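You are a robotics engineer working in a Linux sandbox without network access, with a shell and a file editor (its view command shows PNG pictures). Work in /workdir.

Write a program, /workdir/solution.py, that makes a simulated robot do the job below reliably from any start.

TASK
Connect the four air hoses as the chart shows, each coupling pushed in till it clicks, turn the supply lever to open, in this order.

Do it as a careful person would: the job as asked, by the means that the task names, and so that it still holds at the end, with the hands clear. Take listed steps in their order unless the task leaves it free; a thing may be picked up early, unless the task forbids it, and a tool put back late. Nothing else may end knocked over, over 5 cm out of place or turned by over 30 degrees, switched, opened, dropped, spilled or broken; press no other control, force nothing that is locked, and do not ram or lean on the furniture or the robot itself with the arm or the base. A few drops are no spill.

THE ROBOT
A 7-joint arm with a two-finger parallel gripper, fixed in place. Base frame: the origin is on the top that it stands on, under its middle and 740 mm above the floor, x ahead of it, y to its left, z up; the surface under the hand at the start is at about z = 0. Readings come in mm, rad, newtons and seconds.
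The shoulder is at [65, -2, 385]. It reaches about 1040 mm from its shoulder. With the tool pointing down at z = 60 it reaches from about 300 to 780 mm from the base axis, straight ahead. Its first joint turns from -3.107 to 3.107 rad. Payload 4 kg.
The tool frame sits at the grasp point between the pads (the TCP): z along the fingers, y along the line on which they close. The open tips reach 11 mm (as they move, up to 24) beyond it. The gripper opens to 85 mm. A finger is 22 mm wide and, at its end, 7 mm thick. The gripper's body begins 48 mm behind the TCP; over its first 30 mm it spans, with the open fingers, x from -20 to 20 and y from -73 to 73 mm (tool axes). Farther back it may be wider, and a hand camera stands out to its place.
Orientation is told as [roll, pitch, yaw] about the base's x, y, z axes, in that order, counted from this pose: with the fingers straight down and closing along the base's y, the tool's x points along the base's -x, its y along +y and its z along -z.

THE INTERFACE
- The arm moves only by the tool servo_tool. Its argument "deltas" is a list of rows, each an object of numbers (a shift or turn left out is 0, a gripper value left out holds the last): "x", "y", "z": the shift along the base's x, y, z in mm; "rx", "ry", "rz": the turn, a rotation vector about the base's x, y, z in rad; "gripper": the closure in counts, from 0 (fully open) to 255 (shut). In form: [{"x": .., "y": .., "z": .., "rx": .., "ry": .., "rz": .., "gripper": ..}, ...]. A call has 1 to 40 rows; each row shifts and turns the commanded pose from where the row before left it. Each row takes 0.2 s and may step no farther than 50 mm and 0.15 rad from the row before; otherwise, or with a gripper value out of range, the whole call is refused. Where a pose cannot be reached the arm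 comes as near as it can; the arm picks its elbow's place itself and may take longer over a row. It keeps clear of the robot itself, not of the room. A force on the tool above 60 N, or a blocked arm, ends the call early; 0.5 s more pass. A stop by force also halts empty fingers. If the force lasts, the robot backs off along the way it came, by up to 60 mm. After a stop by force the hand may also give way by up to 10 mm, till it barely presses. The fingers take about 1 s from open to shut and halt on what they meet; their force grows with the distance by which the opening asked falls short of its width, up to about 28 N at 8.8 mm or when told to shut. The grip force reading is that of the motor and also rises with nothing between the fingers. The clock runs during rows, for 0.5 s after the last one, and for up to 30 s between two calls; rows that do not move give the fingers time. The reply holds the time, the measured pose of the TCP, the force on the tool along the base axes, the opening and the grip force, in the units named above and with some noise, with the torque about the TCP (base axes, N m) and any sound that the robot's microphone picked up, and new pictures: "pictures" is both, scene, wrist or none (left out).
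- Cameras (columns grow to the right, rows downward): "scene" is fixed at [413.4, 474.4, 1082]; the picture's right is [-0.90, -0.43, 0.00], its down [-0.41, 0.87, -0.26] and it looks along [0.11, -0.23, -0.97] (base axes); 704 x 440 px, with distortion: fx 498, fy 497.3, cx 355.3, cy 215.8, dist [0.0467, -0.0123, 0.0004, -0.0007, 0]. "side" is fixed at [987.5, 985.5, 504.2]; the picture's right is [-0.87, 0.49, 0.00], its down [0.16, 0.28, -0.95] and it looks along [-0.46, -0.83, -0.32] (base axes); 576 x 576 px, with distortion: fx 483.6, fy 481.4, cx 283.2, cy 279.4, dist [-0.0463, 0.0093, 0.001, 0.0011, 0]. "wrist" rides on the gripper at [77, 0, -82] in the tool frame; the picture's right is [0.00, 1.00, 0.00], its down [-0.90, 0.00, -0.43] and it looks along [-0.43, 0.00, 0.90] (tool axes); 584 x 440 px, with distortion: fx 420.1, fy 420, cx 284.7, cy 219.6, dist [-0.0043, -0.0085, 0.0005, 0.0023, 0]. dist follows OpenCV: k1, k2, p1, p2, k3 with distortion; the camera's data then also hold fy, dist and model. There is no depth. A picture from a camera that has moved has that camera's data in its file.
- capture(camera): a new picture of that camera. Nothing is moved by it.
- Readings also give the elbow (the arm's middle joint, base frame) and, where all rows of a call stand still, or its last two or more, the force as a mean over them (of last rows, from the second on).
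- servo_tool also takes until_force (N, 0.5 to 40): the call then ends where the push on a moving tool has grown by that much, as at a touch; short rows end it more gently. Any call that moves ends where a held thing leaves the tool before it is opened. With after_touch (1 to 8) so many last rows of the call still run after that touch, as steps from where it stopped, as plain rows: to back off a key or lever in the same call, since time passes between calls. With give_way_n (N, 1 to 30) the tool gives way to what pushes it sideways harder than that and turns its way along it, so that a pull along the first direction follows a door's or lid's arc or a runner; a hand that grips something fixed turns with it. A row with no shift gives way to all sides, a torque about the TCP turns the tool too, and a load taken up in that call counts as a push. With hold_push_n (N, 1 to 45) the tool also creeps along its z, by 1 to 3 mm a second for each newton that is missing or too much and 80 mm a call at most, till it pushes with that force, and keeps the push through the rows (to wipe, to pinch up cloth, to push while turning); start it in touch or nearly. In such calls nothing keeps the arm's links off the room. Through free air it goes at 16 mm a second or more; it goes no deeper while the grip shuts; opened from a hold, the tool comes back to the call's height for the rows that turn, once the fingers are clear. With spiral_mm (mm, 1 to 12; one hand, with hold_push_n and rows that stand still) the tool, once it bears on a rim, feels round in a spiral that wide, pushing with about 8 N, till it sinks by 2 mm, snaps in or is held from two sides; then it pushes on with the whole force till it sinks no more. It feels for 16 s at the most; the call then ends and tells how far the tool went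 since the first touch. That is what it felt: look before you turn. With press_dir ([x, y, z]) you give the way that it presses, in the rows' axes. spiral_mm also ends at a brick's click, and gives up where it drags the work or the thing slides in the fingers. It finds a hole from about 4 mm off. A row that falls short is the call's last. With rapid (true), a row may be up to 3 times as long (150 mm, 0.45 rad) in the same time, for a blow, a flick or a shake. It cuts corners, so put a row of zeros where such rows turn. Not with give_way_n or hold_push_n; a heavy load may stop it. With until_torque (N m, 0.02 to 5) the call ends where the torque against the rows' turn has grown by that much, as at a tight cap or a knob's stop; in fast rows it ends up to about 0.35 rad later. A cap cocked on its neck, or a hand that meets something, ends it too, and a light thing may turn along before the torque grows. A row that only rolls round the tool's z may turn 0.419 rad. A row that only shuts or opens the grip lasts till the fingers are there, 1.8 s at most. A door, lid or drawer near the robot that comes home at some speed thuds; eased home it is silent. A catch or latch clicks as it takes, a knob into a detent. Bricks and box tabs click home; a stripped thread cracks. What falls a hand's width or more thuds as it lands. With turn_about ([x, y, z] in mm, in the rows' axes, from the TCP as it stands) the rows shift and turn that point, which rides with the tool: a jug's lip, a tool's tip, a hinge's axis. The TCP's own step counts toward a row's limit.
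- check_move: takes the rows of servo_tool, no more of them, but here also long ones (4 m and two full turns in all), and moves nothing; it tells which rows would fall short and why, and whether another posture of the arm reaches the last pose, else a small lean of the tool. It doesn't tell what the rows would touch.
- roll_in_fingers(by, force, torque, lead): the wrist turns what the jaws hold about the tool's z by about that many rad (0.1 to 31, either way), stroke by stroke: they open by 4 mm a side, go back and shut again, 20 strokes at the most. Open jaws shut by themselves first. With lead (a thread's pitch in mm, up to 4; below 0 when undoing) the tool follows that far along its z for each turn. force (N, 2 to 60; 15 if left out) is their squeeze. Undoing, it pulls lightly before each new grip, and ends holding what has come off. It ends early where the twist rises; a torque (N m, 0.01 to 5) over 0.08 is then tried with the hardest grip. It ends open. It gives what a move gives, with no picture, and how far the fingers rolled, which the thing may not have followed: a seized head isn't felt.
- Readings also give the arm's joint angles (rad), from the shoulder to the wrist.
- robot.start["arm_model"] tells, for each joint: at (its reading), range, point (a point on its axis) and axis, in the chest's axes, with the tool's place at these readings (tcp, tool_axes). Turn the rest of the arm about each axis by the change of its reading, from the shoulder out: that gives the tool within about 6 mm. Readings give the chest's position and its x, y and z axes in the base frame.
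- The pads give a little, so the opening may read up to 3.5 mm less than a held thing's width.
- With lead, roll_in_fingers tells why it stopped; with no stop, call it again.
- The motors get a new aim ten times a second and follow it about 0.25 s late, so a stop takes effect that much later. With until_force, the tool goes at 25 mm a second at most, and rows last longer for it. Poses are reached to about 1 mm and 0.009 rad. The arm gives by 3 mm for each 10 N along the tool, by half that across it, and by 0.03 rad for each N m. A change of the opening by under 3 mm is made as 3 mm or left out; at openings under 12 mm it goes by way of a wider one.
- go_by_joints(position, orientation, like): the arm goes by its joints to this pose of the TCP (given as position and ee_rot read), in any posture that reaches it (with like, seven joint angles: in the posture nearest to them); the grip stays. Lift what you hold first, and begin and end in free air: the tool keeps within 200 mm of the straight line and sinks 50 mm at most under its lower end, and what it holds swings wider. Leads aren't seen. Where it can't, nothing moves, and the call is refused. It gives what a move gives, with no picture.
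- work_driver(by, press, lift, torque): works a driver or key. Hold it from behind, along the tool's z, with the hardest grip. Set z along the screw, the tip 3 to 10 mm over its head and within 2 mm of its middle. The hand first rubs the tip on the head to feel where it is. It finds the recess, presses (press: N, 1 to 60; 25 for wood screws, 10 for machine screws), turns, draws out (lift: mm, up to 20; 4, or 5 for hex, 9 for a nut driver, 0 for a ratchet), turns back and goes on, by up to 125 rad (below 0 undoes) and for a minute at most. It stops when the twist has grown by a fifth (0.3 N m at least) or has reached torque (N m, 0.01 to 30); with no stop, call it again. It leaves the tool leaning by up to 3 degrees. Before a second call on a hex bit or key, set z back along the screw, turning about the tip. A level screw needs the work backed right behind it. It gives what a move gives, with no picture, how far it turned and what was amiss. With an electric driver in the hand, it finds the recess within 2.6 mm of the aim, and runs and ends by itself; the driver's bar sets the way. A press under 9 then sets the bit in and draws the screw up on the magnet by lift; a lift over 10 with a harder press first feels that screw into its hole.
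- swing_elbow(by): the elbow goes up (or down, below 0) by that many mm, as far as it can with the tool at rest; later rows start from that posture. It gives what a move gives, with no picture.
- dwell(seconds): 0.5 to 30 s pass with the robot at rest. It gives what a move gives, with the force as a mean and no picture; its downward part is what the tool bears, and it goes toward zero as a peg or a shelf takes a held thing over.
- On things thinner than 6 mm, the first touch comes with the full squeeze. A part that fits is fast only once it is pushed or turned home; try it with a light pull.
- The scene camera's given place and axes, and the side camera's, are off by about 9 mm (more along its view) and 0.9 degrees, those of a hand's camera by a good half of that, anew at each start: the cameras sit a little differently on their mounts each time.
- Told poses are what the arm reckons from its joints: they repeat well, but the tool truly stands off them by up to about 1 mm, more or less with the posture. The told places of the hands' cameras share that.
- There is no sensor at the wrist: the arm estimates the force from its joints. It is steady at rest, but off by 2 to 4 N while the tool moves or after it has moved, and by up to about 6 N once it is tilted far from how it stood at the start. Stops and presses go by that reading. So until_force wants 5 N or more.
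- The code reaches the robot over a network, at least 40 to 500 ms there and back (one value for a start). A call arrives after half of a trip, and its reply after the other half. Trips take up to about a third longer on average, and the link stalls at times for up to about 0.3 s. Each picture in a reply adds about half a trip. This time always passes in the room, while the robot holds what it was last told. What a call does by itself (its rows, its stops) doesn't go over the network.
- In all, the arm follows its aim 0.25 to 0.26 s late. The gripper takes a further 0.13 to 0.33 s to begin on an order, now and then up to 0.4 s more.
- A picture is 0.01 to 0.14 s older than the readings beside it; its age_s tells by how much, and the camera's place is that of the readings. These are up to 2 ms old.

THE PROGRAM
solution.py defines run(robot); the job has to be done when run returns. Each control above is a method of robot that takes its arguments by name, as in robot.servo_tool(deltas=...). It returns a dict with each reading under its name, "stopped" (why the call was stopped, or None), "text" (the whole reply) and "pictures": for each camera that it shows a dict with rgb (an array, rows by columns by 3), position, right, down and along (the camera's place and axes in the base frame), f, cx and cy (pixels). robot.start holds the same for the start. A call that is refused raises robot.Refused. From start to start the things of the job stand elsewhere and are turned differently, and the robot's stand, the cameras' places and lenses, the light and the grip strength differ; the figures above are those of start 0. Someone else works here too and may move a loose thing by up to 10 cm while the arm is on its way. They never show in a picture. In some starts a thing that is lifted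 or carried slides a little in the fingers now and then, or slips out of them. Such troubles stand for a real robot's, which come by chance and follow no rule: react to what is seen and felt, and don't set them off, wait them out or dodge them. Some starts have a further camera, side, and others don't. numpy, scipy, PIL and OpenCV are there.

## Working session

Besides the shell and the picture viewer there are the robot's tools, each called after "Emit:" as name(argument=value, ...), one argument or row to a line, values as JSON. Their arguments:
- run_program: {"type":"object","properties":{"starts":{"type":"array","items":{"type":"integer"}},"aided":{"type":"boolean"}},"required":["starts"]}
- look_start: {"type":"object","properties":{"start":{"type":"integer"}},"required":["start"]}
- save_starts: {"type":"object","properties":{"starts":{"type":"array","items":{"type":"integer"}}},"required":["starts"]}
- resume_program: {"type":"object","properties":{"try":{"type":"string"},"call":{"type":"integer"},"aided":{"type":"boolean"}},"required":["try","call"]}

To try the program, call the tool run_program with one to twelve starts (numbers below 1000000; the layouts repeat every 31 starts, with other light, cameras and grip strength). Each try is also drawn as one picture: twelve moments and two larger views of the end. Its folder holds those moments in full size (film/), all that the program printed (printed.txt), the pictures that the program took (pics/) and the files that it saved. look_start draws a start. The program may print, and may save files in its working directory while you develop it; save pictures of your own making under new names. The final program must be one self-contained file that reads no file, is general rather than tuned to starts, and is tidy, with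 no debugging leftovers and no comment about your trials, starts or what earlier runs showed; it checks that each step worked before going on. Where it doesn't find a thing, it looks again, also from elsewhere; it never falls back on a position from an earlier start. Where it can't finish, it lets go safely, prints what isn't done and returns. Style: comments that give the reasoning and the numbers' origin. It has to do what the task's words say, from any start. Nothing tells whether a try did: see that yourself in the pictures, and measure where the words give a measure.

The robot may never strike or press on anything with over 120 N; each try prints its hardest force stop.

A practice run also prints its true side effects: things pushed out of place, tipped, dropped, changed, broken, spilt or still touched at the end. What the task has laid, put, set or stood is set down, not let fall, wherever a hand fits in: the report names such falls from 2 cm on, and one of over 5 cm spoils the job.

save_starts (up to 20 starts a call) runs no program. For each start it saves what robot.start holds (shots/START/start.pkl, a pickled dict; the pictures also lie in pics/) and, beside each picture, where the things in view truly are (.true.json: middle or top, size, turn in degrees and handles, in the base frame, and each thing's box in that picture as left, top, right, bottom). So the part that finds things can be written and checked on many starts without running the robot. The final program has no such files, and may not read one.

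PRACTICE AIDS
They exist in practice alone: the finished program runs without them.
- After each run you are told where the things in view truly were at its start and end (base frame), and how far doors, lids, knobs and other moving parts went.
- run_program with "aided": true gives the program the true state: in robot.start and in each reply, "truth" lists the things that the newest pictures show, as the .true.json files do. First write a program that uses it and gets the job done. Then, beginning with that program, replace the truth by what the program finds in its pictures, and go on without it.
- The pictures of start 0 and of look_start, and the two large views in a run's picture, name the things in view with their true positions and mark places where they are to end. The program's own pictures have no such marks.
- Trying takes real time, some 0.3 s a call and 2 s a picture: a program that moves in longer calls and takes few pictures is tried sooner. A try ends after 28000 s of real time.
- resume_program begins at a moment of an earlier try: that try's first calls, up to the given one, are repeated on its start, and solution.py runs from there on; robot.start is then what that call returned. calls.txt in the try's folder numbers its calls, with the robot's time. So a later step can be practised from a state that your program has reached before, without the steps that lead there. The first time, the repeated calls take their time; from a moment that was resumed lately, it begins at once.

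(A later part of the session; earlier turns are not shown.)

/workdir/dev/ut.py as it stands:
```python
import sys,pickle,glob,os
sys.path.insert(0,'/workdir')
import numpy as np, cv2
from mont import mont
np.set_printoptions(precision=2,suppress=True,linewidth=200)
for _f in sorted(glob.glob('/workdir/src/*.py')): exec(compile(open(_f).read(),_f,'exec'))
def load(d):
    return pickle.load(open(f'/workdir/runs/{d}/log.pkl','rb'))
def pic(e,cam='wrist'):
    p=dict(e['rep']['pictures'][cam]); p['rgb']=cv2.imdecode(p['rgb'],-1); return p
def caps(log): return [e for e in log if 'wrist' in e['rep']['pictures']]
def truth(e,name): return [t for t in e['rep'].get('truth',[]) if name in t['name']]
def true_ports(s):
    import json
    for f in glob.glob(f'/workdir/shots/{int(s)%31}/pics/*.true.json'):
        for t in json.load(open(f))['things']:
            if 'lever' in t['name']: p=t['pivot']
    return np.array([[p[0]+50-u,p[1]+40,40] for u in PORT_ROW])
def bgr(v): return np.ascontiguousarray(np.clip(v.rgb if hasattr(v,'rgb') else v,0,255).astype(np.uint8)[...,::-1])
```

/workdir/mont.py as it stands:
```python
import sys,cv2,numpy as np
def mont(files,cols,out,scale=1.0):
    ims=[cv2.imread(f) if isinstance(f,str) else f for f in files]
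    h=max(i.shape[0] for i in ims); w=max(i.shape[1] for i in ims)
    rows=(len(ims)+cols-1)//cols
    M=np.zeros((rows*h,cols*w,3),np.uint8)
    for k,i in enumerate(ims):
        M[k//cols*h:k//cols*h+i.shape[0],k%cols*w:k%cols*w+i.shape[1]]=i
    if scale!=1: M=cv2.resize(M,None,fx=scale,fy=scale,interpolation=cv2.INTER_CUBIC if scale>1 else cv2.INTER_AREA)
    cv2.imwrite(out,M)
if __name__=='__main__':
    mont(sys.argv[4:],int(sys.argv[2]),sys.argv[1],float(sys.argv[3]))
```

```bash
cd /workdir; cat > dev/calls.py <<'E'
from ut import *
log=load(sys.argv[1]); a,b=int(sys.argv[2]),int(sys.argv[3])
for e in log:
    if a<=e['n']<=b:
        r=e['rep']; st='/'.join(x for x in e['stack'] if x not in('send','<genexpr>','move','run','look','<module>','main'))[:40]
        if 'position' in r:
            d=e['args'].get('deltas',[]); tot=np.round([sum(x.get(k,0) for x in d) for k in 'xyz'],1)
            print(e['n'],st,r['time_s'],len(d),tot,r['position'],r['ee_rot'],'F',r['wrist_force'],'w',r['gripper_width'],r['finger_force'],r.get('heard',''),r['stopped'] or '',[v for k,v in r.items() if 'reach' in k] or '', r['joint angles'] if len(sys.argv)>4 else '')
        else: print(e['n'],st,e['name'],r['text'][:150])
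E
cd dev; python3 calls.py 011_start4 13 24 j;python3 calls.py 011_start4 35 45 j; cat > t4.py <<'E'
from ut import *
L=[e for e in load('011_start22') if e['rep']['pictures']]
ims=[bgr(pic(e,list(e['rep']['pictures'])[0])['rgb']) for e in L]
mont([ims[i][:,:584] for i in (1,5,9,8,16,20)],3,'/workdir/v/a.png')
E
python3 t4.py
```

```text
13  28.6 26 [ 196.8 -131.3 -385.8] [712.3, 112.8, 95.1] [0.0, 0.522, 1.574] F [-1.0, 0.0, -1.5] w 14.8 36.9    [0.552, 1.389, 0.679, 0.604, -0.178, 1.401, -1.859]
14 tr/_run_code/_run_module_as_main capture taken
15 plug 30.2 4 [  4.3 -16.1 -35. ] [716.7, 97.9, 61.1] [-0.002, 0.52, 1.574] F [-1.3, 4.2, 0.5] w 14.8 36.3    [0.534, 1.442, 0.709, 0.604, -0.22, 1.349, -1.847]
16 plug 32.1 7 [  3.7 -22.6   0. ] [719.8, 84.3, 61.4] [0.0, 0.505, 1.579] F [-2.8, 14.5, -1.4] w 12.8 37.4    [0.518, 1.424, 0.7, 0.642, -0.222, 1.312, -1.815]
17 plug 33.3 3 [ 0. -5.  0.] [719.8, 83.3, 61.5] [0.0, 0.499, 1.583] F [-3.1, 19.0, -1.7] w 12.8 36.5    [0.518, 1.419, 0.698, 0.653, -0.223, 1.304, -1.808]
18 plug 34.5 3 [ 0. -5.  0.] [719.6, 81.1, 61.5] [-0.002, 0.499, 1.581] F [-3.5, 21.5, -0.8] w 12.8 37.1    [0.517, 1.415, 0.698, 0.661, -0.223, 1.297, -1.806]
19 plug 35.7 3 [ 0. -5.  0.] [719.6, 81.0, 61.7] [-0.004, 0.494, 1.581] F [-4.3, 26.6, -0.6] w 12.8 36.9    [0.517, 1.412, 0.695, 0.67, -0.225, 1.288, -1.803]
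20 plug 36.9 3 [ 0. -5.  0.] [719.5, 80.8, 61.9] [-0.005, 0.483, 1.581] F [-2.9, 29.4, -0.2] w 12.8 36.3    [0.517, 1.405, 0.693, 0.684, -0.232, 1.278, -1.796]
21 plug 38.1 3 [ 0. -5.  0.] [719.7, 80.6, 62.2] [-0.007, 0.471, 1.578] F [-1.9, 30.6, 1.5] w 12.8 37.0    [0.515, 1.398, 0.693, 0.696, -0.243, 1.267, -1.787]
22 plug 39.8 3 [ 0. -5.  0.] [719.8, 80.5, 62.4] [-0.009, 0.461, 1.573] F [-0.4, 4.4, -1.9] w 12.8 36.8  stopped in row 3: the arm was blocked (hand on something outside); the commanded pose is now the measured one  [0.508, 1.391, 0.677, 0.7, -0.236, 1.262, -1.791]
23 plug 40.9 3 [ 0. -5.  0.] [719.7, 80.4, 62.6] [-0.011, 0.456, 1.576] F [0.4, 8.8, -1.7] w 12.8 36.7    [0.508, 1.386, 0.674, 0.714, -0.237, 1.25, -1.784]
24 plug 42.1 3 [ 0. -5.  0.] [719.7, 80.3, 62.7] [-0.011, 0.45, 1.578] F [-1.4, 12.9, -1.3] w 12.8 36.6    [0.508, 1.382, 0.672, 0.719, -0.239, 1.246, -1.78]
35 tr/_run_code/_run_module_as_main capture taken
36 plug 61.5 4 [  0. -28. -35.] [479.9, 96.1, 61.6] [-0.002, -0.384, -1.563] F [-0.9, 1.0, -0.6] w 15.1 36.9    [0.483, 0.935, 0.03, 1.773, 0.52, 0.679, 0.663]
37 plug 63.6 8 [  0. -24.   0.] [480.6, 87.0, 62.4] [0.003, -0.354, -1.557] F [-1.3, 21.1, -0.9] w 14.8 37.6    [0.45, 0.918, 0.026, 1.81, 0.534, 0.63, 0.684]
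38 plug 64.8 3 [ 0. -5.  0.] [480.4, 81.4, 62.5] [0.004, -0.356, -1.555] F [-2.0, 20.1, -0.6] w 14.8 36.8    [0.442, 0.916, 0.028, 1.817, 0.539, 0.623, 0.689]
39 plug 66.0 3 [ 0. -5.  0.] [480.3, 78.7, 62.3] [0.003, -0.354, -1.557] F [-2.5, 23.3, 0.6] w 14.8 37.3    [0.435, 0.913, 0.03, 1.822, 0.541, 0.616, 0.693]
40 plug 67.2 3 [ 0. -5.  0.] [480.3, 78.5, 62.5] [0.002, -0.346, -1.555] F [-4.6, 30.5, 0.4] w 14.8 36.9    [0.428, 0.911, 0.024, 1.826, 0.541, 0.611, 0.698]
41 plug 68.4 3 [ 0. -5.  0.] [480.3, 78.4, 62.6] [0.002, -0.341, -1.555] F [-5.5, 35.6, 2.1] w 14.8 37.1    [0.421, 0.908, 0.021, 1.827, 0.541, 0.606, 0.703]
42 plug 69.5 3 [ 0. -5.  0.] [480.3, 78.2, 62.8] [0.003, -0.332, -1.553] F [-6.2, 41.2, 2.3] w 14.8 36.8    [0.414, 0.904, 0.017, 1.833, 0.541, 0.599, 0.709]
43 plug 70.7 3 [ 0. -5.  0.] [480.2, 78.0, 62.9] [0.004, -0.321, -1.551] F [-10.5, 46.2, 4.6] w 14.8 36.6    [0.403, 0.901, 0.012, 1.838, 0.539, 0.59, 0.716]
44 plug 71.9 3 [ 0. -5.  0.] [480.2, 77.8, 63.1] [0.003, -0.312, -1.552] F [-13.3, 49.9, 6.3] w 14.8 37.1    [0.396, 0.897, 0.009, 1.843, 0.538, 0.583, 0.723]
45 plug 73.6 3 [ 0. -5.  0.] [480.2, 77.8, 63.1] [0.003, -0.305, -1.555] F [-0.4, 2.7, -0.3] w 14.8 36.1  stopped in row 3: the arm was blocked (hand on something outside); the commanded pose is now the measured one  [0.384, 0.895, -0.002, 1.843, 0.539, 0.581, 0.721]
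```

View /workdir/v/a.png

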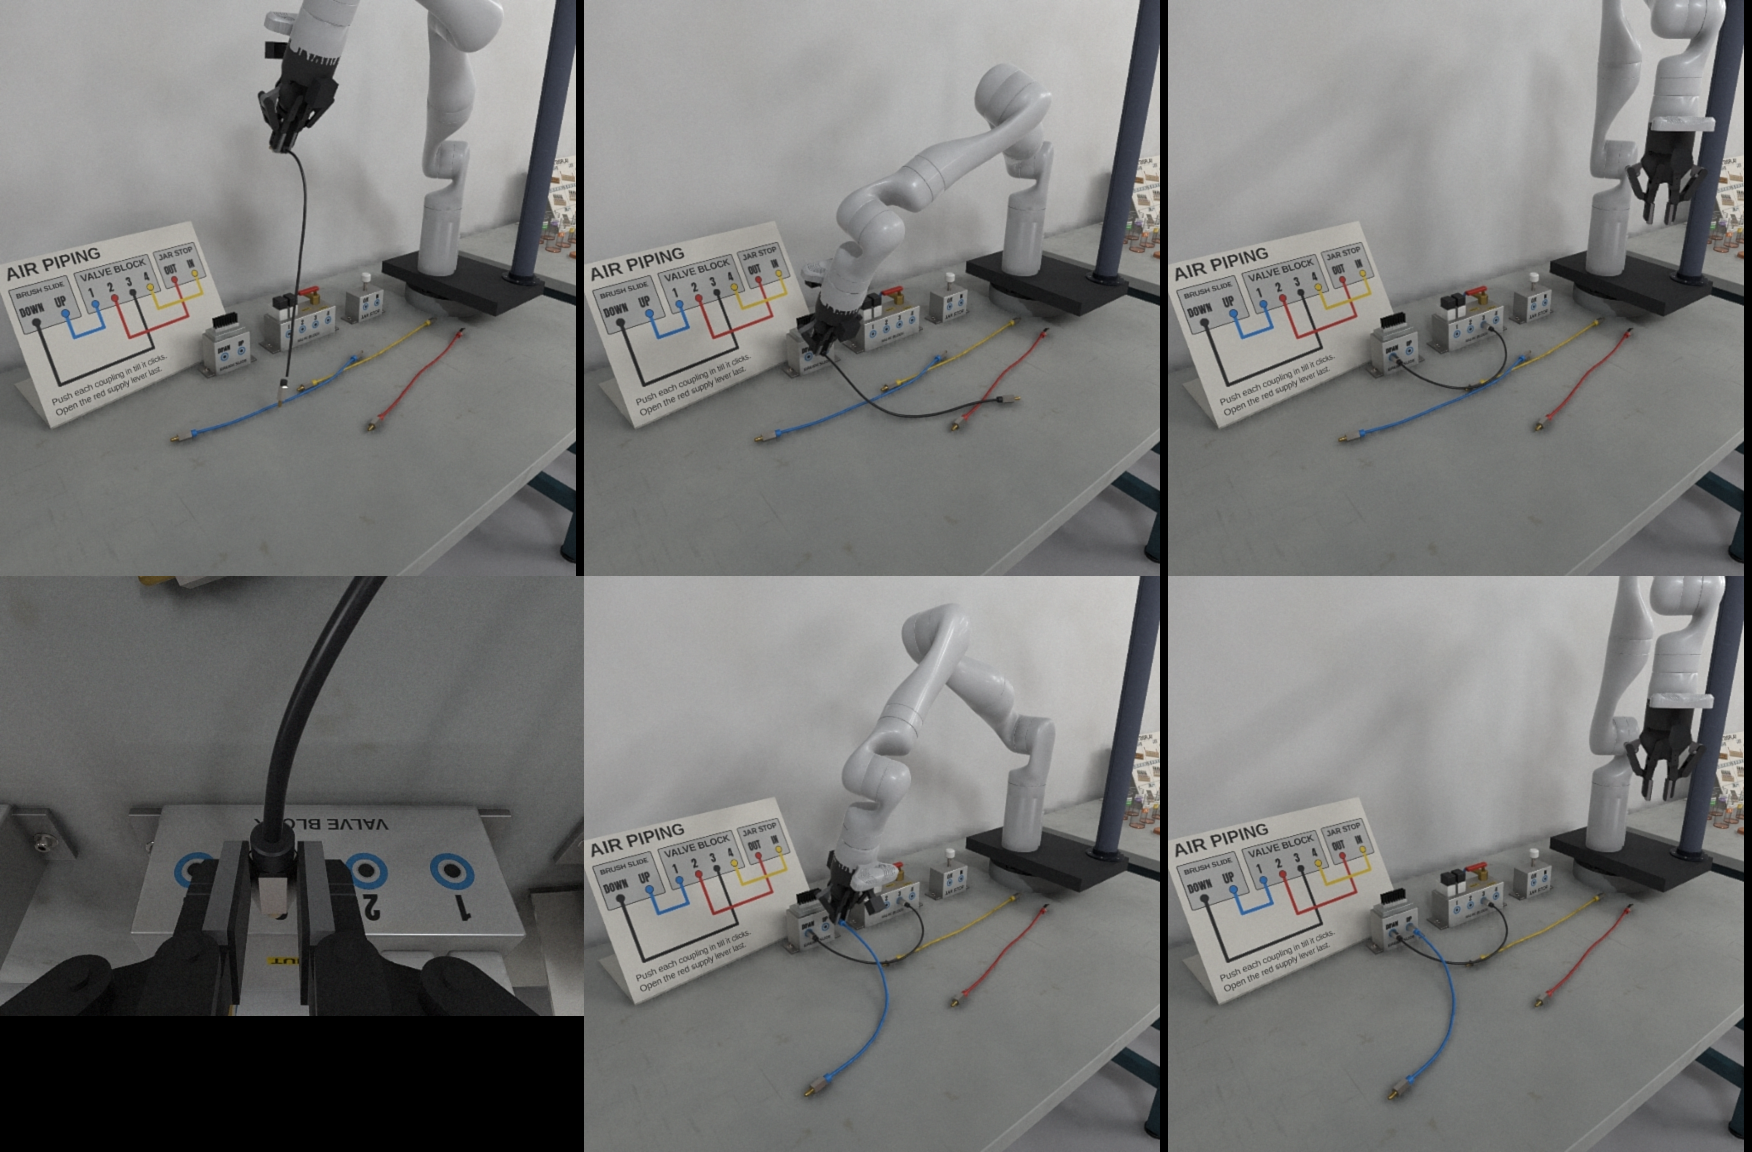

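```bash
cd /workdir && ls && wc -l src/* dev/* && cat src/a_head.py src/b_view.py src/c_arm.py
```

```text
dev
mont.py
pics
runs
shots
solution.py
src
start0
v
  104 src/a_head.py
   60 src/b_view.py
   94 src/c_arm.py
   78 src/d_ports.py
   74 dev/base.py
    9 dev/calls.py
   20 dev/e1.py
   19 dev/e2.py
   15 dev/e3.py
    9 dev/e4.py
   24 dev/e5.py
   21 dev/e6.py
   47 dev/e7.py
   26 dev/hook.py
    6 dev/lm.py
   34 dev/t1.py
   27 dev/t2.py
    6 dev/t3.py
    4 dev/t4.py
   19 dev/ut.py
  696 total
"""Pipe four air hoses as the chart shows, then open the supply lever.

Lengths are in mm and angles in rad, in the base frame. A pose is the array
[x, y, z, heading, lean, tilt] of the TCP, see tool_axes().
"""
import itertools

import cv2
import numpy as np
from scipy import ndimage, optimize
from scipy.sparse import csgraph
from scipy.spatial import cKDTree
from scipy.spatial.distance import cdist
from scipy.spatial.transform import Rotation

DEG = np.pi / 180
UP = np.array([0.0, 0.0, 1.0])
COLOURS = ("blue", "red", "yellow", "black")

# Sizes of the equipment, measured in hand-camera pictures.
PORT_Z = 40.0          # height of all ports over the table
RING_RADIUS = 9.2      # outer edge of the blue ring round a port
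# Ports from left to right, facing them, counted from the valve block's middle.
# This only tells where to look: each port is then measured.
PORT_ROW = np.array([-220.0, -180.0, -57.0, -19.0, 19.0, 57.0, 180.0, 220.0])
BLOCKS = (slice(0, 2), slice(2, 6), slice(6, 8))

# Arm: from its model, the shoulder and the way from the wrist to the TCP. Upper
# arm and forearm span 243 to 735 mm; the margins keep the elbow off its ends.
SHOULDER = np.array([60.0, 0.0, 385.0])
WRIST_TO_TCP = 309.5
SPAN = (285.0, 705.0)


class GiveUp(Exception):
    """The job cannot be carried on."""


# ---------------------------------------------------------------- geometry

def unit(v):
    return v / np.linalg.norm(v, axis=-1, keepdims=True)


def wrap(angle):
    return (angle + np.pi) % (2 * np.pi) - np.pi


def level(heading):
    """The level unit vector of a heading."""
    return np.array([np.cos(heading), np.sin(heading), 0.0])


def heading_of(v):
    return np.arctan2(v[1], v[0])


def tool_axes(pose):
    """Tool axes as columns. The hand camera stands out toward `heading`; `tilt` turns
    the fingers away from that side, and `lean` rolls the hand about the heading."""
    return Rotation.from_euler("ZXY", pose[3:]).as_matrix() * [1, -1, -1]


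def wrist_of(pose):
    """The wrist's place, from the shoulder."""
    return pose[:3] - WRIST_TO_TCP * tool_axes(pose)[:, 2] - SHOULDER


def within_reach(pose):
    """The pose, shifted on the level as far as the arm's span asks for."""
    wrist = wrist_of(pose)
    near, far = np.sqrt(np.maximum(np.square(SPAN) - wrist[2] ** 2, SPAN[0] ** 2))
    radius = np.hypot(*wrist[:2])
    shift = wrist[:2] * (np.clip(radius, near, far) / radius - 1)
    return shifted(pose, np.r_[shift, 0])


def shifted(pose, shift):
    return pose + np.r_[shift, 0, 0, 0]


def divided(corners, pace):
    """Poses along straight legs, a row apart: at most 48 mm and 0.14 rad, times `pace`."""
    poses = [corners[0]]
    for start, end in zip(corners, corners[1:]):
        leg = end - start
        rows = max(np.linalg.norm(leg[:3]) / 48, np.linalg.norm(leg[3:]) / 0.14,
                   Rotation.from_matrix(tool_axes(end) @ tool_axes(start).T).magnitude() / 0.14)
        poses.extend(np.linspace(start, end, int(rows / pace) + 2)[1:])
    return poses


def track(corners, pace=1.0):
    """The poses of a move, row by row. It bends round what is out of the arm's reach."""
    return divided([corners[0], *map(within_reach, divided(corners, pace)[1:])], pace * 1.03)


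def viewing_pose(target, heading, elevation, distance):
    """Puts the hand camera at this bearing from the target. The target then lies 16
    degrees off the tool's z: the middle of the part of the picture above the fingers."""
    pose = np.array([0, 0, 0, heading, 0, 74 * DEG - elevation])
    eye = target + distance * (np.cos(elevation) * level(heading) + np.sin(elevation) * UP)
    return within_reach(shifted(pose, eye - tool_axes(pose) @ [77, 0, -82]))


# ---------------------------------------------------------------- pictures

class View:
    """A picture with its camera. `mount` is the camera's error on its mount: a shift
    and a rotation vector, both in the camera's axes."""

    def __init__(self, picture, mount):
        self.rgb = np.asarray(picture["rgb"], np.float32)
        self.matrix = np.array([[picture["f"], 0, picture["cx"]],
                                [0, picture.get("fy", picture["f"]), picture["cy"]],
                                [0, 0, 1.0]])
        self.dist = np.array(picture.get("dist", np.zeros(5)), float)
        self.told_eye = np.array(picture["position"], float)
        self.told_axes = Rotation.from_matrix(
            np.column_stack([picture["right"], picture["down"], picture["along"]]))
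        self.remount(mount)

    def remount(self, mount):
        self.eye = self.told_eye + self.told_axes.apply(mount[:3])
        self.axes = (self.told_axes * Rotation.from_rotvec(mount[3:])).as_matrix()

    def pixels(self, points):
        """Where points (..., 3) show. Those far outside the view land at -1000."""
        local = (np.asarray(points, float) - self.eye) @ self.axes
        depth = np.maximum(local[..., 2], 1e-3)
        x, y = local[..., 0] / depth, local[..., 1] / depth
        k1, k2, p1, p2, k3 = self.dist
        r2 = x * x + y * y
        gain = 1 + r2 * (k1 + r2 * (k2 + r2 * k3))
        bent = np.stack([x * gain + 2 * p1 * x * y + p2 * (r2 + 2 * x * x),
                         y * gain + 2 * p2 * x * y + p1 * (r2 + 2 * y * y)], -1)
        pixels = bent * np.diag(self.matrix)[:2] + self.matrix[:2, 2]
        return np.where(r2[..., None] < 2, pixels, -1000.0)

    def rays(self, pixels):
        flat = cv2.undistortPoints(np.asarray(pixels, float).reshape(-1, 1, 2),
                                   self.matrix, self.dist)[:, 0]
        return unit(np.c_[flat, np.ones(len(flat))] @ self.axes.T)

    def at_height(self, pixels, z):
        rays = self.rays(pixels)
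        return self.eye + rays * ((z - self.eye[2]) / rays[:, 2:])

    def sample(self, image, points):
        """The image's values at a grid of points (rows, columns, 3); 0 outside it."""
        return cv2.remap(image, self.pixels(points).astype(np.float32), None, cv2.INTER_LINEAR)

    def balanced(self):
        """The picture with the grey that fills most of it (table, blocks) scaled to 1,
        which takes out the camera's brightness and colour cast."""
        flat = self.rgb[::4, ::4].reshape(-1, 3)
        light = flat.sum(1)
        return self.rgb / np.median(flat[light >= np.percentile(light, 25)], axis=0)


def blueness(rgb):
    """0 on any grey, about 1 on the blue of the rings and of the hose."""
    return (rgb[..., 2] - rgb[..., 0]) / (rgb.mean(-1) + 0.15)


# ---------------------------------------------------------------- the arm

class Arm:
    """Moves by poses. servo_tool counts from the last commanded pose, kept in `aim`."""

    def __init__(self, robot):
        self.robot = robot
        self.reply = robot.start
        self.mount = np.zeros(6)
        self.aim = self.pose

    @property
    def pose(self):
        """The measured pose. Its heading is unwound as the last joint is, which stands
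        near 0 when the camera points away from the shoulder."""
        turn = Rotation.from_euler("xyz", self.reply["ee_rot"]) * Rotation.from_euler("z", np.pi)
        pose = np.r_[self.reply["position"], turn.as_euler("ZXY")]
        wound = heading_of(wrist_of(pose)) + self.reply["joint angles"][6]
        pose[3] = wound + wrap(pose[3] - wound)
        return pose

    @property
    def force(self):
        return np.array(self.reply["wrist_force"])

    @property
    def width(self):
        return self.reply["gripper_width"]

    @staticmethod
    def unwound(pose):
        """The same pose with the heading that the last joint (+-175 degrees) can take."""
        outward = heading_of(wrist_of(pose))
        return np.r_[pose[:3], outward + wrap(pose[3] - outward), pose[4:]]

    @staticmethod
    def rows(poses):
        """The rows that lead from each pose to the next."""
        poses = np.asarray(poses)
        turns = Rotation.from_euler("ZXY", poses[:, 3:])
        steps = np.c_[np.diff(poses[:, :3], axis=0), (turns[1:] * turns[:-1].inv()).as_rotvec()]
        return [dict(zip(("x", "y", "z", "rx", "ry", "rz"), map(float, step))) for step in steps]

    def send(self, rows, **options):
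        """One call. False if it ended early or fell short, which also resets the aim."""
        self.reply = self.robot.servo_tool(deltas=rows, **options)
        if self.reply["stopped"] or "out of reach" in self.reply["text"]:
            self.aim = self.pose
            return False
        return True

    def move(self, *corners, pace=1.0, opening=None, rest=0, **options):
        """Goes through the poses, then stands for `rest` rows. False if it fell short."""
        poses = track([self.aim, *corners], pace)
        rows = self.rows(poses) + [{"x": 0.0}] * rest
        if opening is not None:
            rows[0] = dict(rows[0], gripper=self.counts(opening))
        self.aim = poses[-1]
        return all(self.send(rows[i:i + 40], **options) for i in range(0, len(rows), 40))

    @staticmethod
    def counts(opening):
        """The closure for an opening, from the gripper's own readings."""
        return round(float(np.interp(opening, [0, 17.3, 31.5, 53.1, 85], [255, 200, 160, 100, 0])))

    def grip(self, opening):
        self.send([{"gripper": self.counts(opening)}])

    def can_follow(self, corners):
        """Whether the arm, from its present posture, gets through all these poses."""
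        rows = self.rows(track([self.aim, *corners], 6))
        try:
            return "fall short" not in self.robot.check_move(deltas=rows)["text"]
        except self.robot.Refused:
            return False

    def look(self):
        return View(self.robot.capture(camera="wrist")["pictures"]["wrist"], self.mount)

    def straighten(self, pose):
        """Goes to a pose in free air with the elbow up and the wrist unwound."""
        pose = self.unwound(pose)
        outward = heading_of(wrist_of(pose))
        turn = Rotation.from_euler("ZXY", pose[3:]) * Rotation.from_euler("z", np.pi)
        try:
            self.reply = self.robot.go_by_joints(
                position=pose[:3].tolist(), orientation=turn.as_euler("xyz").tolist(),
                like=[float(outward), 0.4, 0.0, 1.5, 0.0, 1.2, float(pose[3] - outward)])
            self.send([{"x": 0.0}])
            self.aim = self.pose
        except self.robot.Refused:
            self.move(pose, rest=2)
```

```bash
cd /workdir && cat src/d_ports.py dev/hook.py dev/ut.py dev/calls.py dev/e6.py dev/e7.py mont.py; ls runs
```

```text
# ---------------------------------------------------------------- the ports

def find_port_row(view):
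    """The eight ports, roughly, from the valve block's four blue rings; else None."""
    mask = (blueness(cv2.GaussianBlur(view.balanced(), (0, 0), 0.8)) > 0.2).astype(np.uint8)
    mask = cv2.morphologyEx(mask, cv2.MORPH_CLOSE, np.ones((5, 5), np.uint8))
    _, _, stats, middles = cv2.connectedComponentsWithStats(mask)
    spots = []
    for (_, _, wide, high, area), middle in zip(stats[1:], middles[1:]):
        spot = view.at_height(middle, PORT_Z)[0]
        size = max(wide, high) * ((spot - view.eye) @ view.axes[:, 2]) / view.matrix[0, 0]
        if area > 20 and 1.3 * RING_RADIUS < size < 3 * RING_RADIUS:
            spots.append(spot)
    for first, last in itertools.permutations(spots, 2):
        right = unit(last - first)
        row = (first + last) / 2 + np.outer(PORT_ROW, right)
        facing = np.cross(right, UP) @ (view.eye - first) > 0
        if facing and cdist(row[BLOCKS[1]], spots).min(1).max() < 4:
            return row
    return None


def ring_pixel(view, blue, port, right):
    """The pixel of the middle of the ring near `port`, or None unless it shows whole.
    The ring is measured in the plane of the block's face, where it is a circle."""
    steps = np.arange(-26, 26.1, 0.5)
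    across, up = np.meshgrid(steps, steps)
    patch = view.sample(blue, port + across[..., None] * right + up[..., None] * UP)
    radius = np.hypot(across, up)[28:-28, 28:-28]
    ring = ((radius < RING_RADIUS) & (radius > 0.62 * RING_RADIUS)).astype(np.float32)
    _, likeness, _, best = cv2.minMaxLoc(cv2.matchTemplate(patch, ring, cv2.TM_CCOEFF_NORMED))
    if likeness < 0.6:
        return None
    middle = port + (best[0] / 2 - 14) * right + (best[1] / 2 - 14) * UP
    angles = np.arange(48) * np.pi / 24
    spokes = np.outer(np.cos(angles), right) + np.outer(np.sin(angles), UP)
    radii = RING_RADIUS + np.linspace(-1.8, 2.4, 29)
    basis = np.c_[np.cos(angles), np.sin(angles), np.ones(48)]
    for _ in range(3):
        profiles = view.sample(blue, middle + spokes[:, None] * radii[:, None])
        fall = np.maximum(-np.diff(profiles, axis=1), 0) ** 2 + 1e-12
        edges = fall @ (radii[1:] + radii[:-1]) / 2 / fall.sum(1)
        circle = np.linalg.lstsq(basis, edges, rcond=None)[0]
        middle = middle + circle[0] * right + circle[1] * UP
    whole = np.min(profiles[:, :8].mean(1) - profiles[:, -4:].mean(1)) > 0.1
    true = abs(circle[2] - RING_RADIUS) < 0.6 and np.std(edges - basis @ circle) < 0.35
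    return view.pixels(middle) if whole and true else None


def adjust_ports(views, ports):
    """Ports and camera mount that best explain the rings in all views, and the number
    of sightings of each port. The mount is off by some 5 mm and half a degree, too much
    for a 7 mm hole; views from different sides tell that error from the ports' places."""
    right = unit(ports[-1] - ports[0])
    sightings = []
    for view in views:
        blue = blueness(view.balanced())
        found = {i: ring_pixel(view, blue, port, right) for i, port in enumerate(ports)}
        found = {i: pixel for i, pixel in found.items() if pixel is not None}
        if found:
            sightings.append((view, list(found), np.array(list(found.values()))))

    def misfit(values):
        mount, places, slack = values[:6], values[6:30].reshape(8, 3), values[30:].reshape(-1, 3)
        terms = [mount[:3] / [4, 4, 8], mount[3:] / (0.5 * DEG), (places - ports).ravel() / 50,
                 (places[:, 2] - PORT_Z) / 0.7,
                 slack.ravel() / 0.4]  # the arm stands up to 1 mm off its told pose
        for (view, seen, pixels), off in zip(sightings, slack):
            view.remount(mount)
            terms.append((view.pixels(places[seen] + off) - pixels).ravel() / 0.3)
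        return np.concatenate(terms)

    start = np.r_[np.zeros(6), ports.ravel(), np.zeros(3 * len(sightings))]
    best = optimize.least_squares(misfit, start, loss="soft_l1", f_scale=2, x_scale="jac").x
    counts = np.bincount([i for _, seen, _ in sightings for i in seen], minlength=8)
    return best[6:30].reshape(8, 3), best[:6], counts


# ======== development hook ========
import pickle as _pk, time as _tm, traceback as _tb
class _Rec:
    def __init__(s,r): s._r=r; s.start=r.start; s.Refused=r.Refused; s.log=[]; s.n=0; s.last=r.start
    def __getattr__(s,name):
        f=getattr(s._r,name)
        def g(**k):
            r=f(**k); s.n+=1
            e={a:b for a,b in r.items() if a!='pictures'}
            e['pictures']={c:{a:(b if a!='rgb' else cv2.imencode('.png',np.asarray(b))[1]) for a,b in p.items()} for c,p in (r.get('pictures') or {}).items()}
            import sys
            fr=sys._getframe(1); st=[]
            while fr and len(st)<6: st.append(fr.f_code.co_name); fr=fr.f_back
            s.log.append(dict(n=s.n,name=name,args=k,rep=e,stack=st))
            if 'position' in r: s.last=r
            return r
        return g
_run=run
def run(robot):
    global _R
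    _R=_Rec(robot); t=_tm.time(); c=_tm.process_time()
    try: _run(_R)
    except Exception: print(_tb.format_exc())
    finally: _pk.dump(_R.log,open('log.pkl','wb'))
    print('real',round(_tm.time()-t),'cpu',round(_tm.process_time()-c))
import sys,pickle,glob,os
sys.path.insert(0,'/workdir')
import numpy as np, cv2
from mont import mont
np.set_printoptions(precision=2,suppress=True,linewidth=200)
for _f in sorted(glob.glob('/workdir/src/*.py')): exec(compile(open(_f).read(),_f,'exec'))
def load(d):
    return pickle.load(open(f'/workdir/runs/{d}/log.pkl','rb'))
def pic(e,cam='wrist'):
    p=dict(e['rep']['pictures'][cam]); p['rgb']=cv2.imdecode(p['rgb'],-1); return p
def caps(log): return [e for e in log if 'wrist' in e['rep']['pictures']]
def truth(e,name): return [t for t in e['rep'].get('truth',[]) if name in t['name']]
def true_ports(s):
    import json
    for f in glob.glob(f'/workdir/shots/{int(s)%31}/pics/*.true.json'):
        for t in json.load(open(f))['things']:
            if 'lever' in t['name']: p=t['pivot']
    return np.array([[p[0]+50-u,p[1]+40,40] for u in PORT_ROW])
def bgr(v): return np.ascontiguousarray(np.clip(v.rgb if hasattr(v,'rgb') else v,0,255).astype(np.uint8)[...,::-1])
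from ut import *
log=load(sys.argv[1]); a,b=int(sys.argv[2]),int(sys.argv[3])
for e in log:
    if a<=e['n']<=b:
        r=e['rep']; st='/'.join(x for x in e['stack'] if x not in('send','<genexpr>','move','run','look','<module>','main'))[:40]
        if 'position' in r:
            d=e['args'].get('deltas',[]); tot=np.round([sum(x.get(k,0) for x in d) for k in 'xyz'],1)
            print(e['n'],st,r['time_s'],len(d),tot,r['position'],r['ee_rot'],'F',r['wrist_force'],'w',r['gripper_width'],r['finger_force'],r.get('heard',''),r['stopped'] or '',[v for k,v in r.items() if 'reach' in k] or '', r['joint angles'] if len(sys.argv)>4 else '')
        else: print(e['n'],st,e['name'],r['text'][:150])
def run(robot):
    np.set_printoptions(precision=2,suppress=True,linewidth=200)
    a=Arm(robot)
    a.straighten(viewing_pose(np.array([500,60,40.]),90*DEG,55*DEG,480))
    print(a.reply['joint angles'],a.reply['time_s'])
    v=a.look(); P=find_port_row(v); views=[v]
    right=unit(P[-1]-P[0]); out=np.cross(right,UP); h=heading_of(out)
    for b,dh,el,d in [(2,-35,50,210),(2,0,54,200),(1,45,45,230),(1,0,35,220),(1,-45,50,230),(0,0,54,200),(0,50,45,230)]:
        ok=a.move(a.unwound(viewing_pose(P[BLOCKS[b]].mean(0),h+dh*DEG,el*DEG,d)),rest=2)
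        if not ok: print('short',b,dh,a.reply['text'][-250:])
        views.append(a.look())
    P,a.mount,cnt=adjust_ports(views,P)
    print(P.T,a.mount[:3],a.mount[3:]/DEG,cnt)
    mid=P[2:6].mean(0)*[1,1,0]
    a.move(a.unwound(viewing_pose(mid-370*right-110*out+150*UP,h+35*DEG,40*DEG,450)),rest=2); a.look()
    for u in (-170,170):
        ok=a.move(a.unwound(viewing_pose(mid+u*right+190*out,h,85*DEG,500)),rest=2); a.look()
        if not ok: print('short',u,a.reply['text'][-250:])
    if 0:
      print(a.can_follow([shifted(a.aim,[0,0,-100])])); print(a.can_follow([shifted(a.aim,[800,0,-100])]))
    robot.check_move(deltas=[{'z':-100}]);robot.check_move(deltas=[{'x':800}]);robot.check_move(deltas=[{'rz':2},{'rz':2}])
def run(robot):
    np.set_printoptions(precision=1,suppress=True,linewidth=200)
    a=Arm(robot)
    def T(r,n): return [t for t in r['truth'] if t['name']==n]
    def tr(cam,tag=''):
        r=robot.capture(camera=cam); c=T(r,col+' hose coupling'); print(tag,[(t['centre'],t.get('yaw'),t['tilt']) for t in c]); return c
    L=np.array(T(robot.start,'supply lever')[0]['pivot'])
    P=np.array([[L[0]+50-u,L[1]+40,40] for u in PORT_ROW])
    def pose(c,psi,side,th):
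        R=tool_axes([0,0,0,0,0,-side*th]); ca=5.5-22*np.cos(th)
        off=level(psi)*(ca+11*np.cos(th)-24*np.sin(th))+UP*(-5.3+11*np.sin(th)+24*np.cos(th))
        return np.r_[c+off,psi+(side<0)*np.pi,0,-side*th]
    def plug(p):
        a.move(shifted(p,[0,22,0]),rest=2,pace=.5)
        a.move(shifted(p,[0,-2,0]),pace=.08,rest=1); print('in',a.pose[:3]-p[:3],a.force)
        for i in range(8):
            a.move(shifted(a.aim,[0,-5,0]),pace=.06,rest=1)
            if 'heard' in a.reply: break
        print(i,a.pose[:3]-p[:3],a.force,a.reply.get('heard'))
        a.move(np.r_[a.pose[:3],p[3:]],pace=.3); a.grip(24); a.move(shifted(a.aim,[0,15,90]))
    a.straighten(np.array([450,L[1]+250,300,0,0,0.]))
    for col,p1,p2 in (('black',0,4),('blue',1,2)):
        cs=T(robot.start,col+' hose coupling') if col=='black' else tr('scene')
        c=min(cs,key=lambda t:abs(t['centre'][0]-520))
        psi=wrap(2*(c['yaw']+90)*DEG)/2; far=c['centre'][0]>T(robot.start,col+' air hose')[0]['centre'][0]
        side=1 if far else -1; th=(30 if far else 22)*DEG
        g=a.unwound(pose(np.r_[c['centre'][:2],6.5],psi+(not far)*np.pi,side,th))
        a.move(shifted(g,[0,0,120]),shifted(g,[0,0,20]),opening=24); a.move(g,pace=.2,rest=1); a.grip(0); print('w',a.width)
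        e=a.unwound(pose(P[p1],-90*DEG,side,th))
        F=P[p1]*[1,1,0]+[-150,360,0]
        top=np.r_[g[0],max(g[1],L[1]+200),480,e[3:]]
        a.move(shifted(g,[0,0,50]),top,pace=.6); tr('side','top'); tr('side','top')
        over=np.r_[F[:2]-[0,50],480,e[3:]]
        a.move(over,pace=.5); tr('side','over'); tr('side','over'); tr('side','over')
        st=shifted(e,[0,40,35]); lo=shifted(over,[0,0,-70])
        arc=[np.r_[lo[:2]+(st-lo)[:2]*np.sin(t),st[2]+(lo[2]-st[2])*np.cos(t),e[3:]] for t in np.linspace(0,np.pi/2,6)]
        a.move(*arc,pace=.6); tr('side','laid')
        plug(e)
        a.move(a.unwound(viewing_pose(F,0,85*DEG,400))); c=max(tr('wrist'),key=lambda t:t['centre'][1]); tr('side')
        psi=90*DEG+wrap(2*c['yaw']*DEG)/2
        g=a.unwound(pose(np.r_[c['centre'][:2],6.5],psi,-1,22*DEG))
        a.move(shifted(g,[0,0,120]),shifted(g,[0,0,20]),opening=24); a.move(g,pace=.2,rest=1); a.grip(0); print('w',a.width)
        e=a.unwound(pose(P[p2],-90*DEG,-1,22*DEG))
        a.move(shifted(g,[0,0,65]),shifted(e,[0,50,35]),pace=.7); tr('wrist')
        plug(e)
        a.move(np.array([300,L[1]+350,350,45*DEG,0,0.])); tr('side')
    tr('scene')
import sys,cv2,numpy as np
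def mont(files,cols,out,scale=1.0):
    ims=[cv2.imread(f) if isinstance(f,str) else f for f in files]
    h=max(i.shape[0] for i in ims); w=max(i.shape[1] for i in ims)
    rows=(len(ims)+cols-1)//cols
    M=np.zeros((rows*h,cols*w,3),np.uint8)
    for k,i in enumerate(ims):
        M[k//cols*h:k//cols*h+i.shape[0],k%cols*w:k%cols*w+i.shape[1]]=i
    if scale!=1: M=cv2.resize(M,None,fx=scale,fy=scale,interpolation=cv2.INTER_CUBIC if scale>1 else cv2.INTER_AREA)
    cv2.imwrite(out,M)
if __name__=='__main__':
    mont(sys.argv[4:],int(sys.argv[2]),sys.argv[1],float(sys.argv[3]))
003_start0
004_start0
005_start0
006_start0
007_start0
008_start0
009_start10
009_start12
009_start13
009_start6
010_start22
010_start4
011_start22
011_start4
```

```bash
cd /workdir && cat > dev/t5.py <<'E'
from ut import *
ims=[]
for s in (10,12,13,6):
    c=caps(load(f'009_start{s}'))
    ims+=[bgr(pic(e)['rgb']) for e in c[8:11]]
mont(ims,3,'/workdir/v/a.png')
E
cd dev && python t5.py
```

```text
(no output)
```

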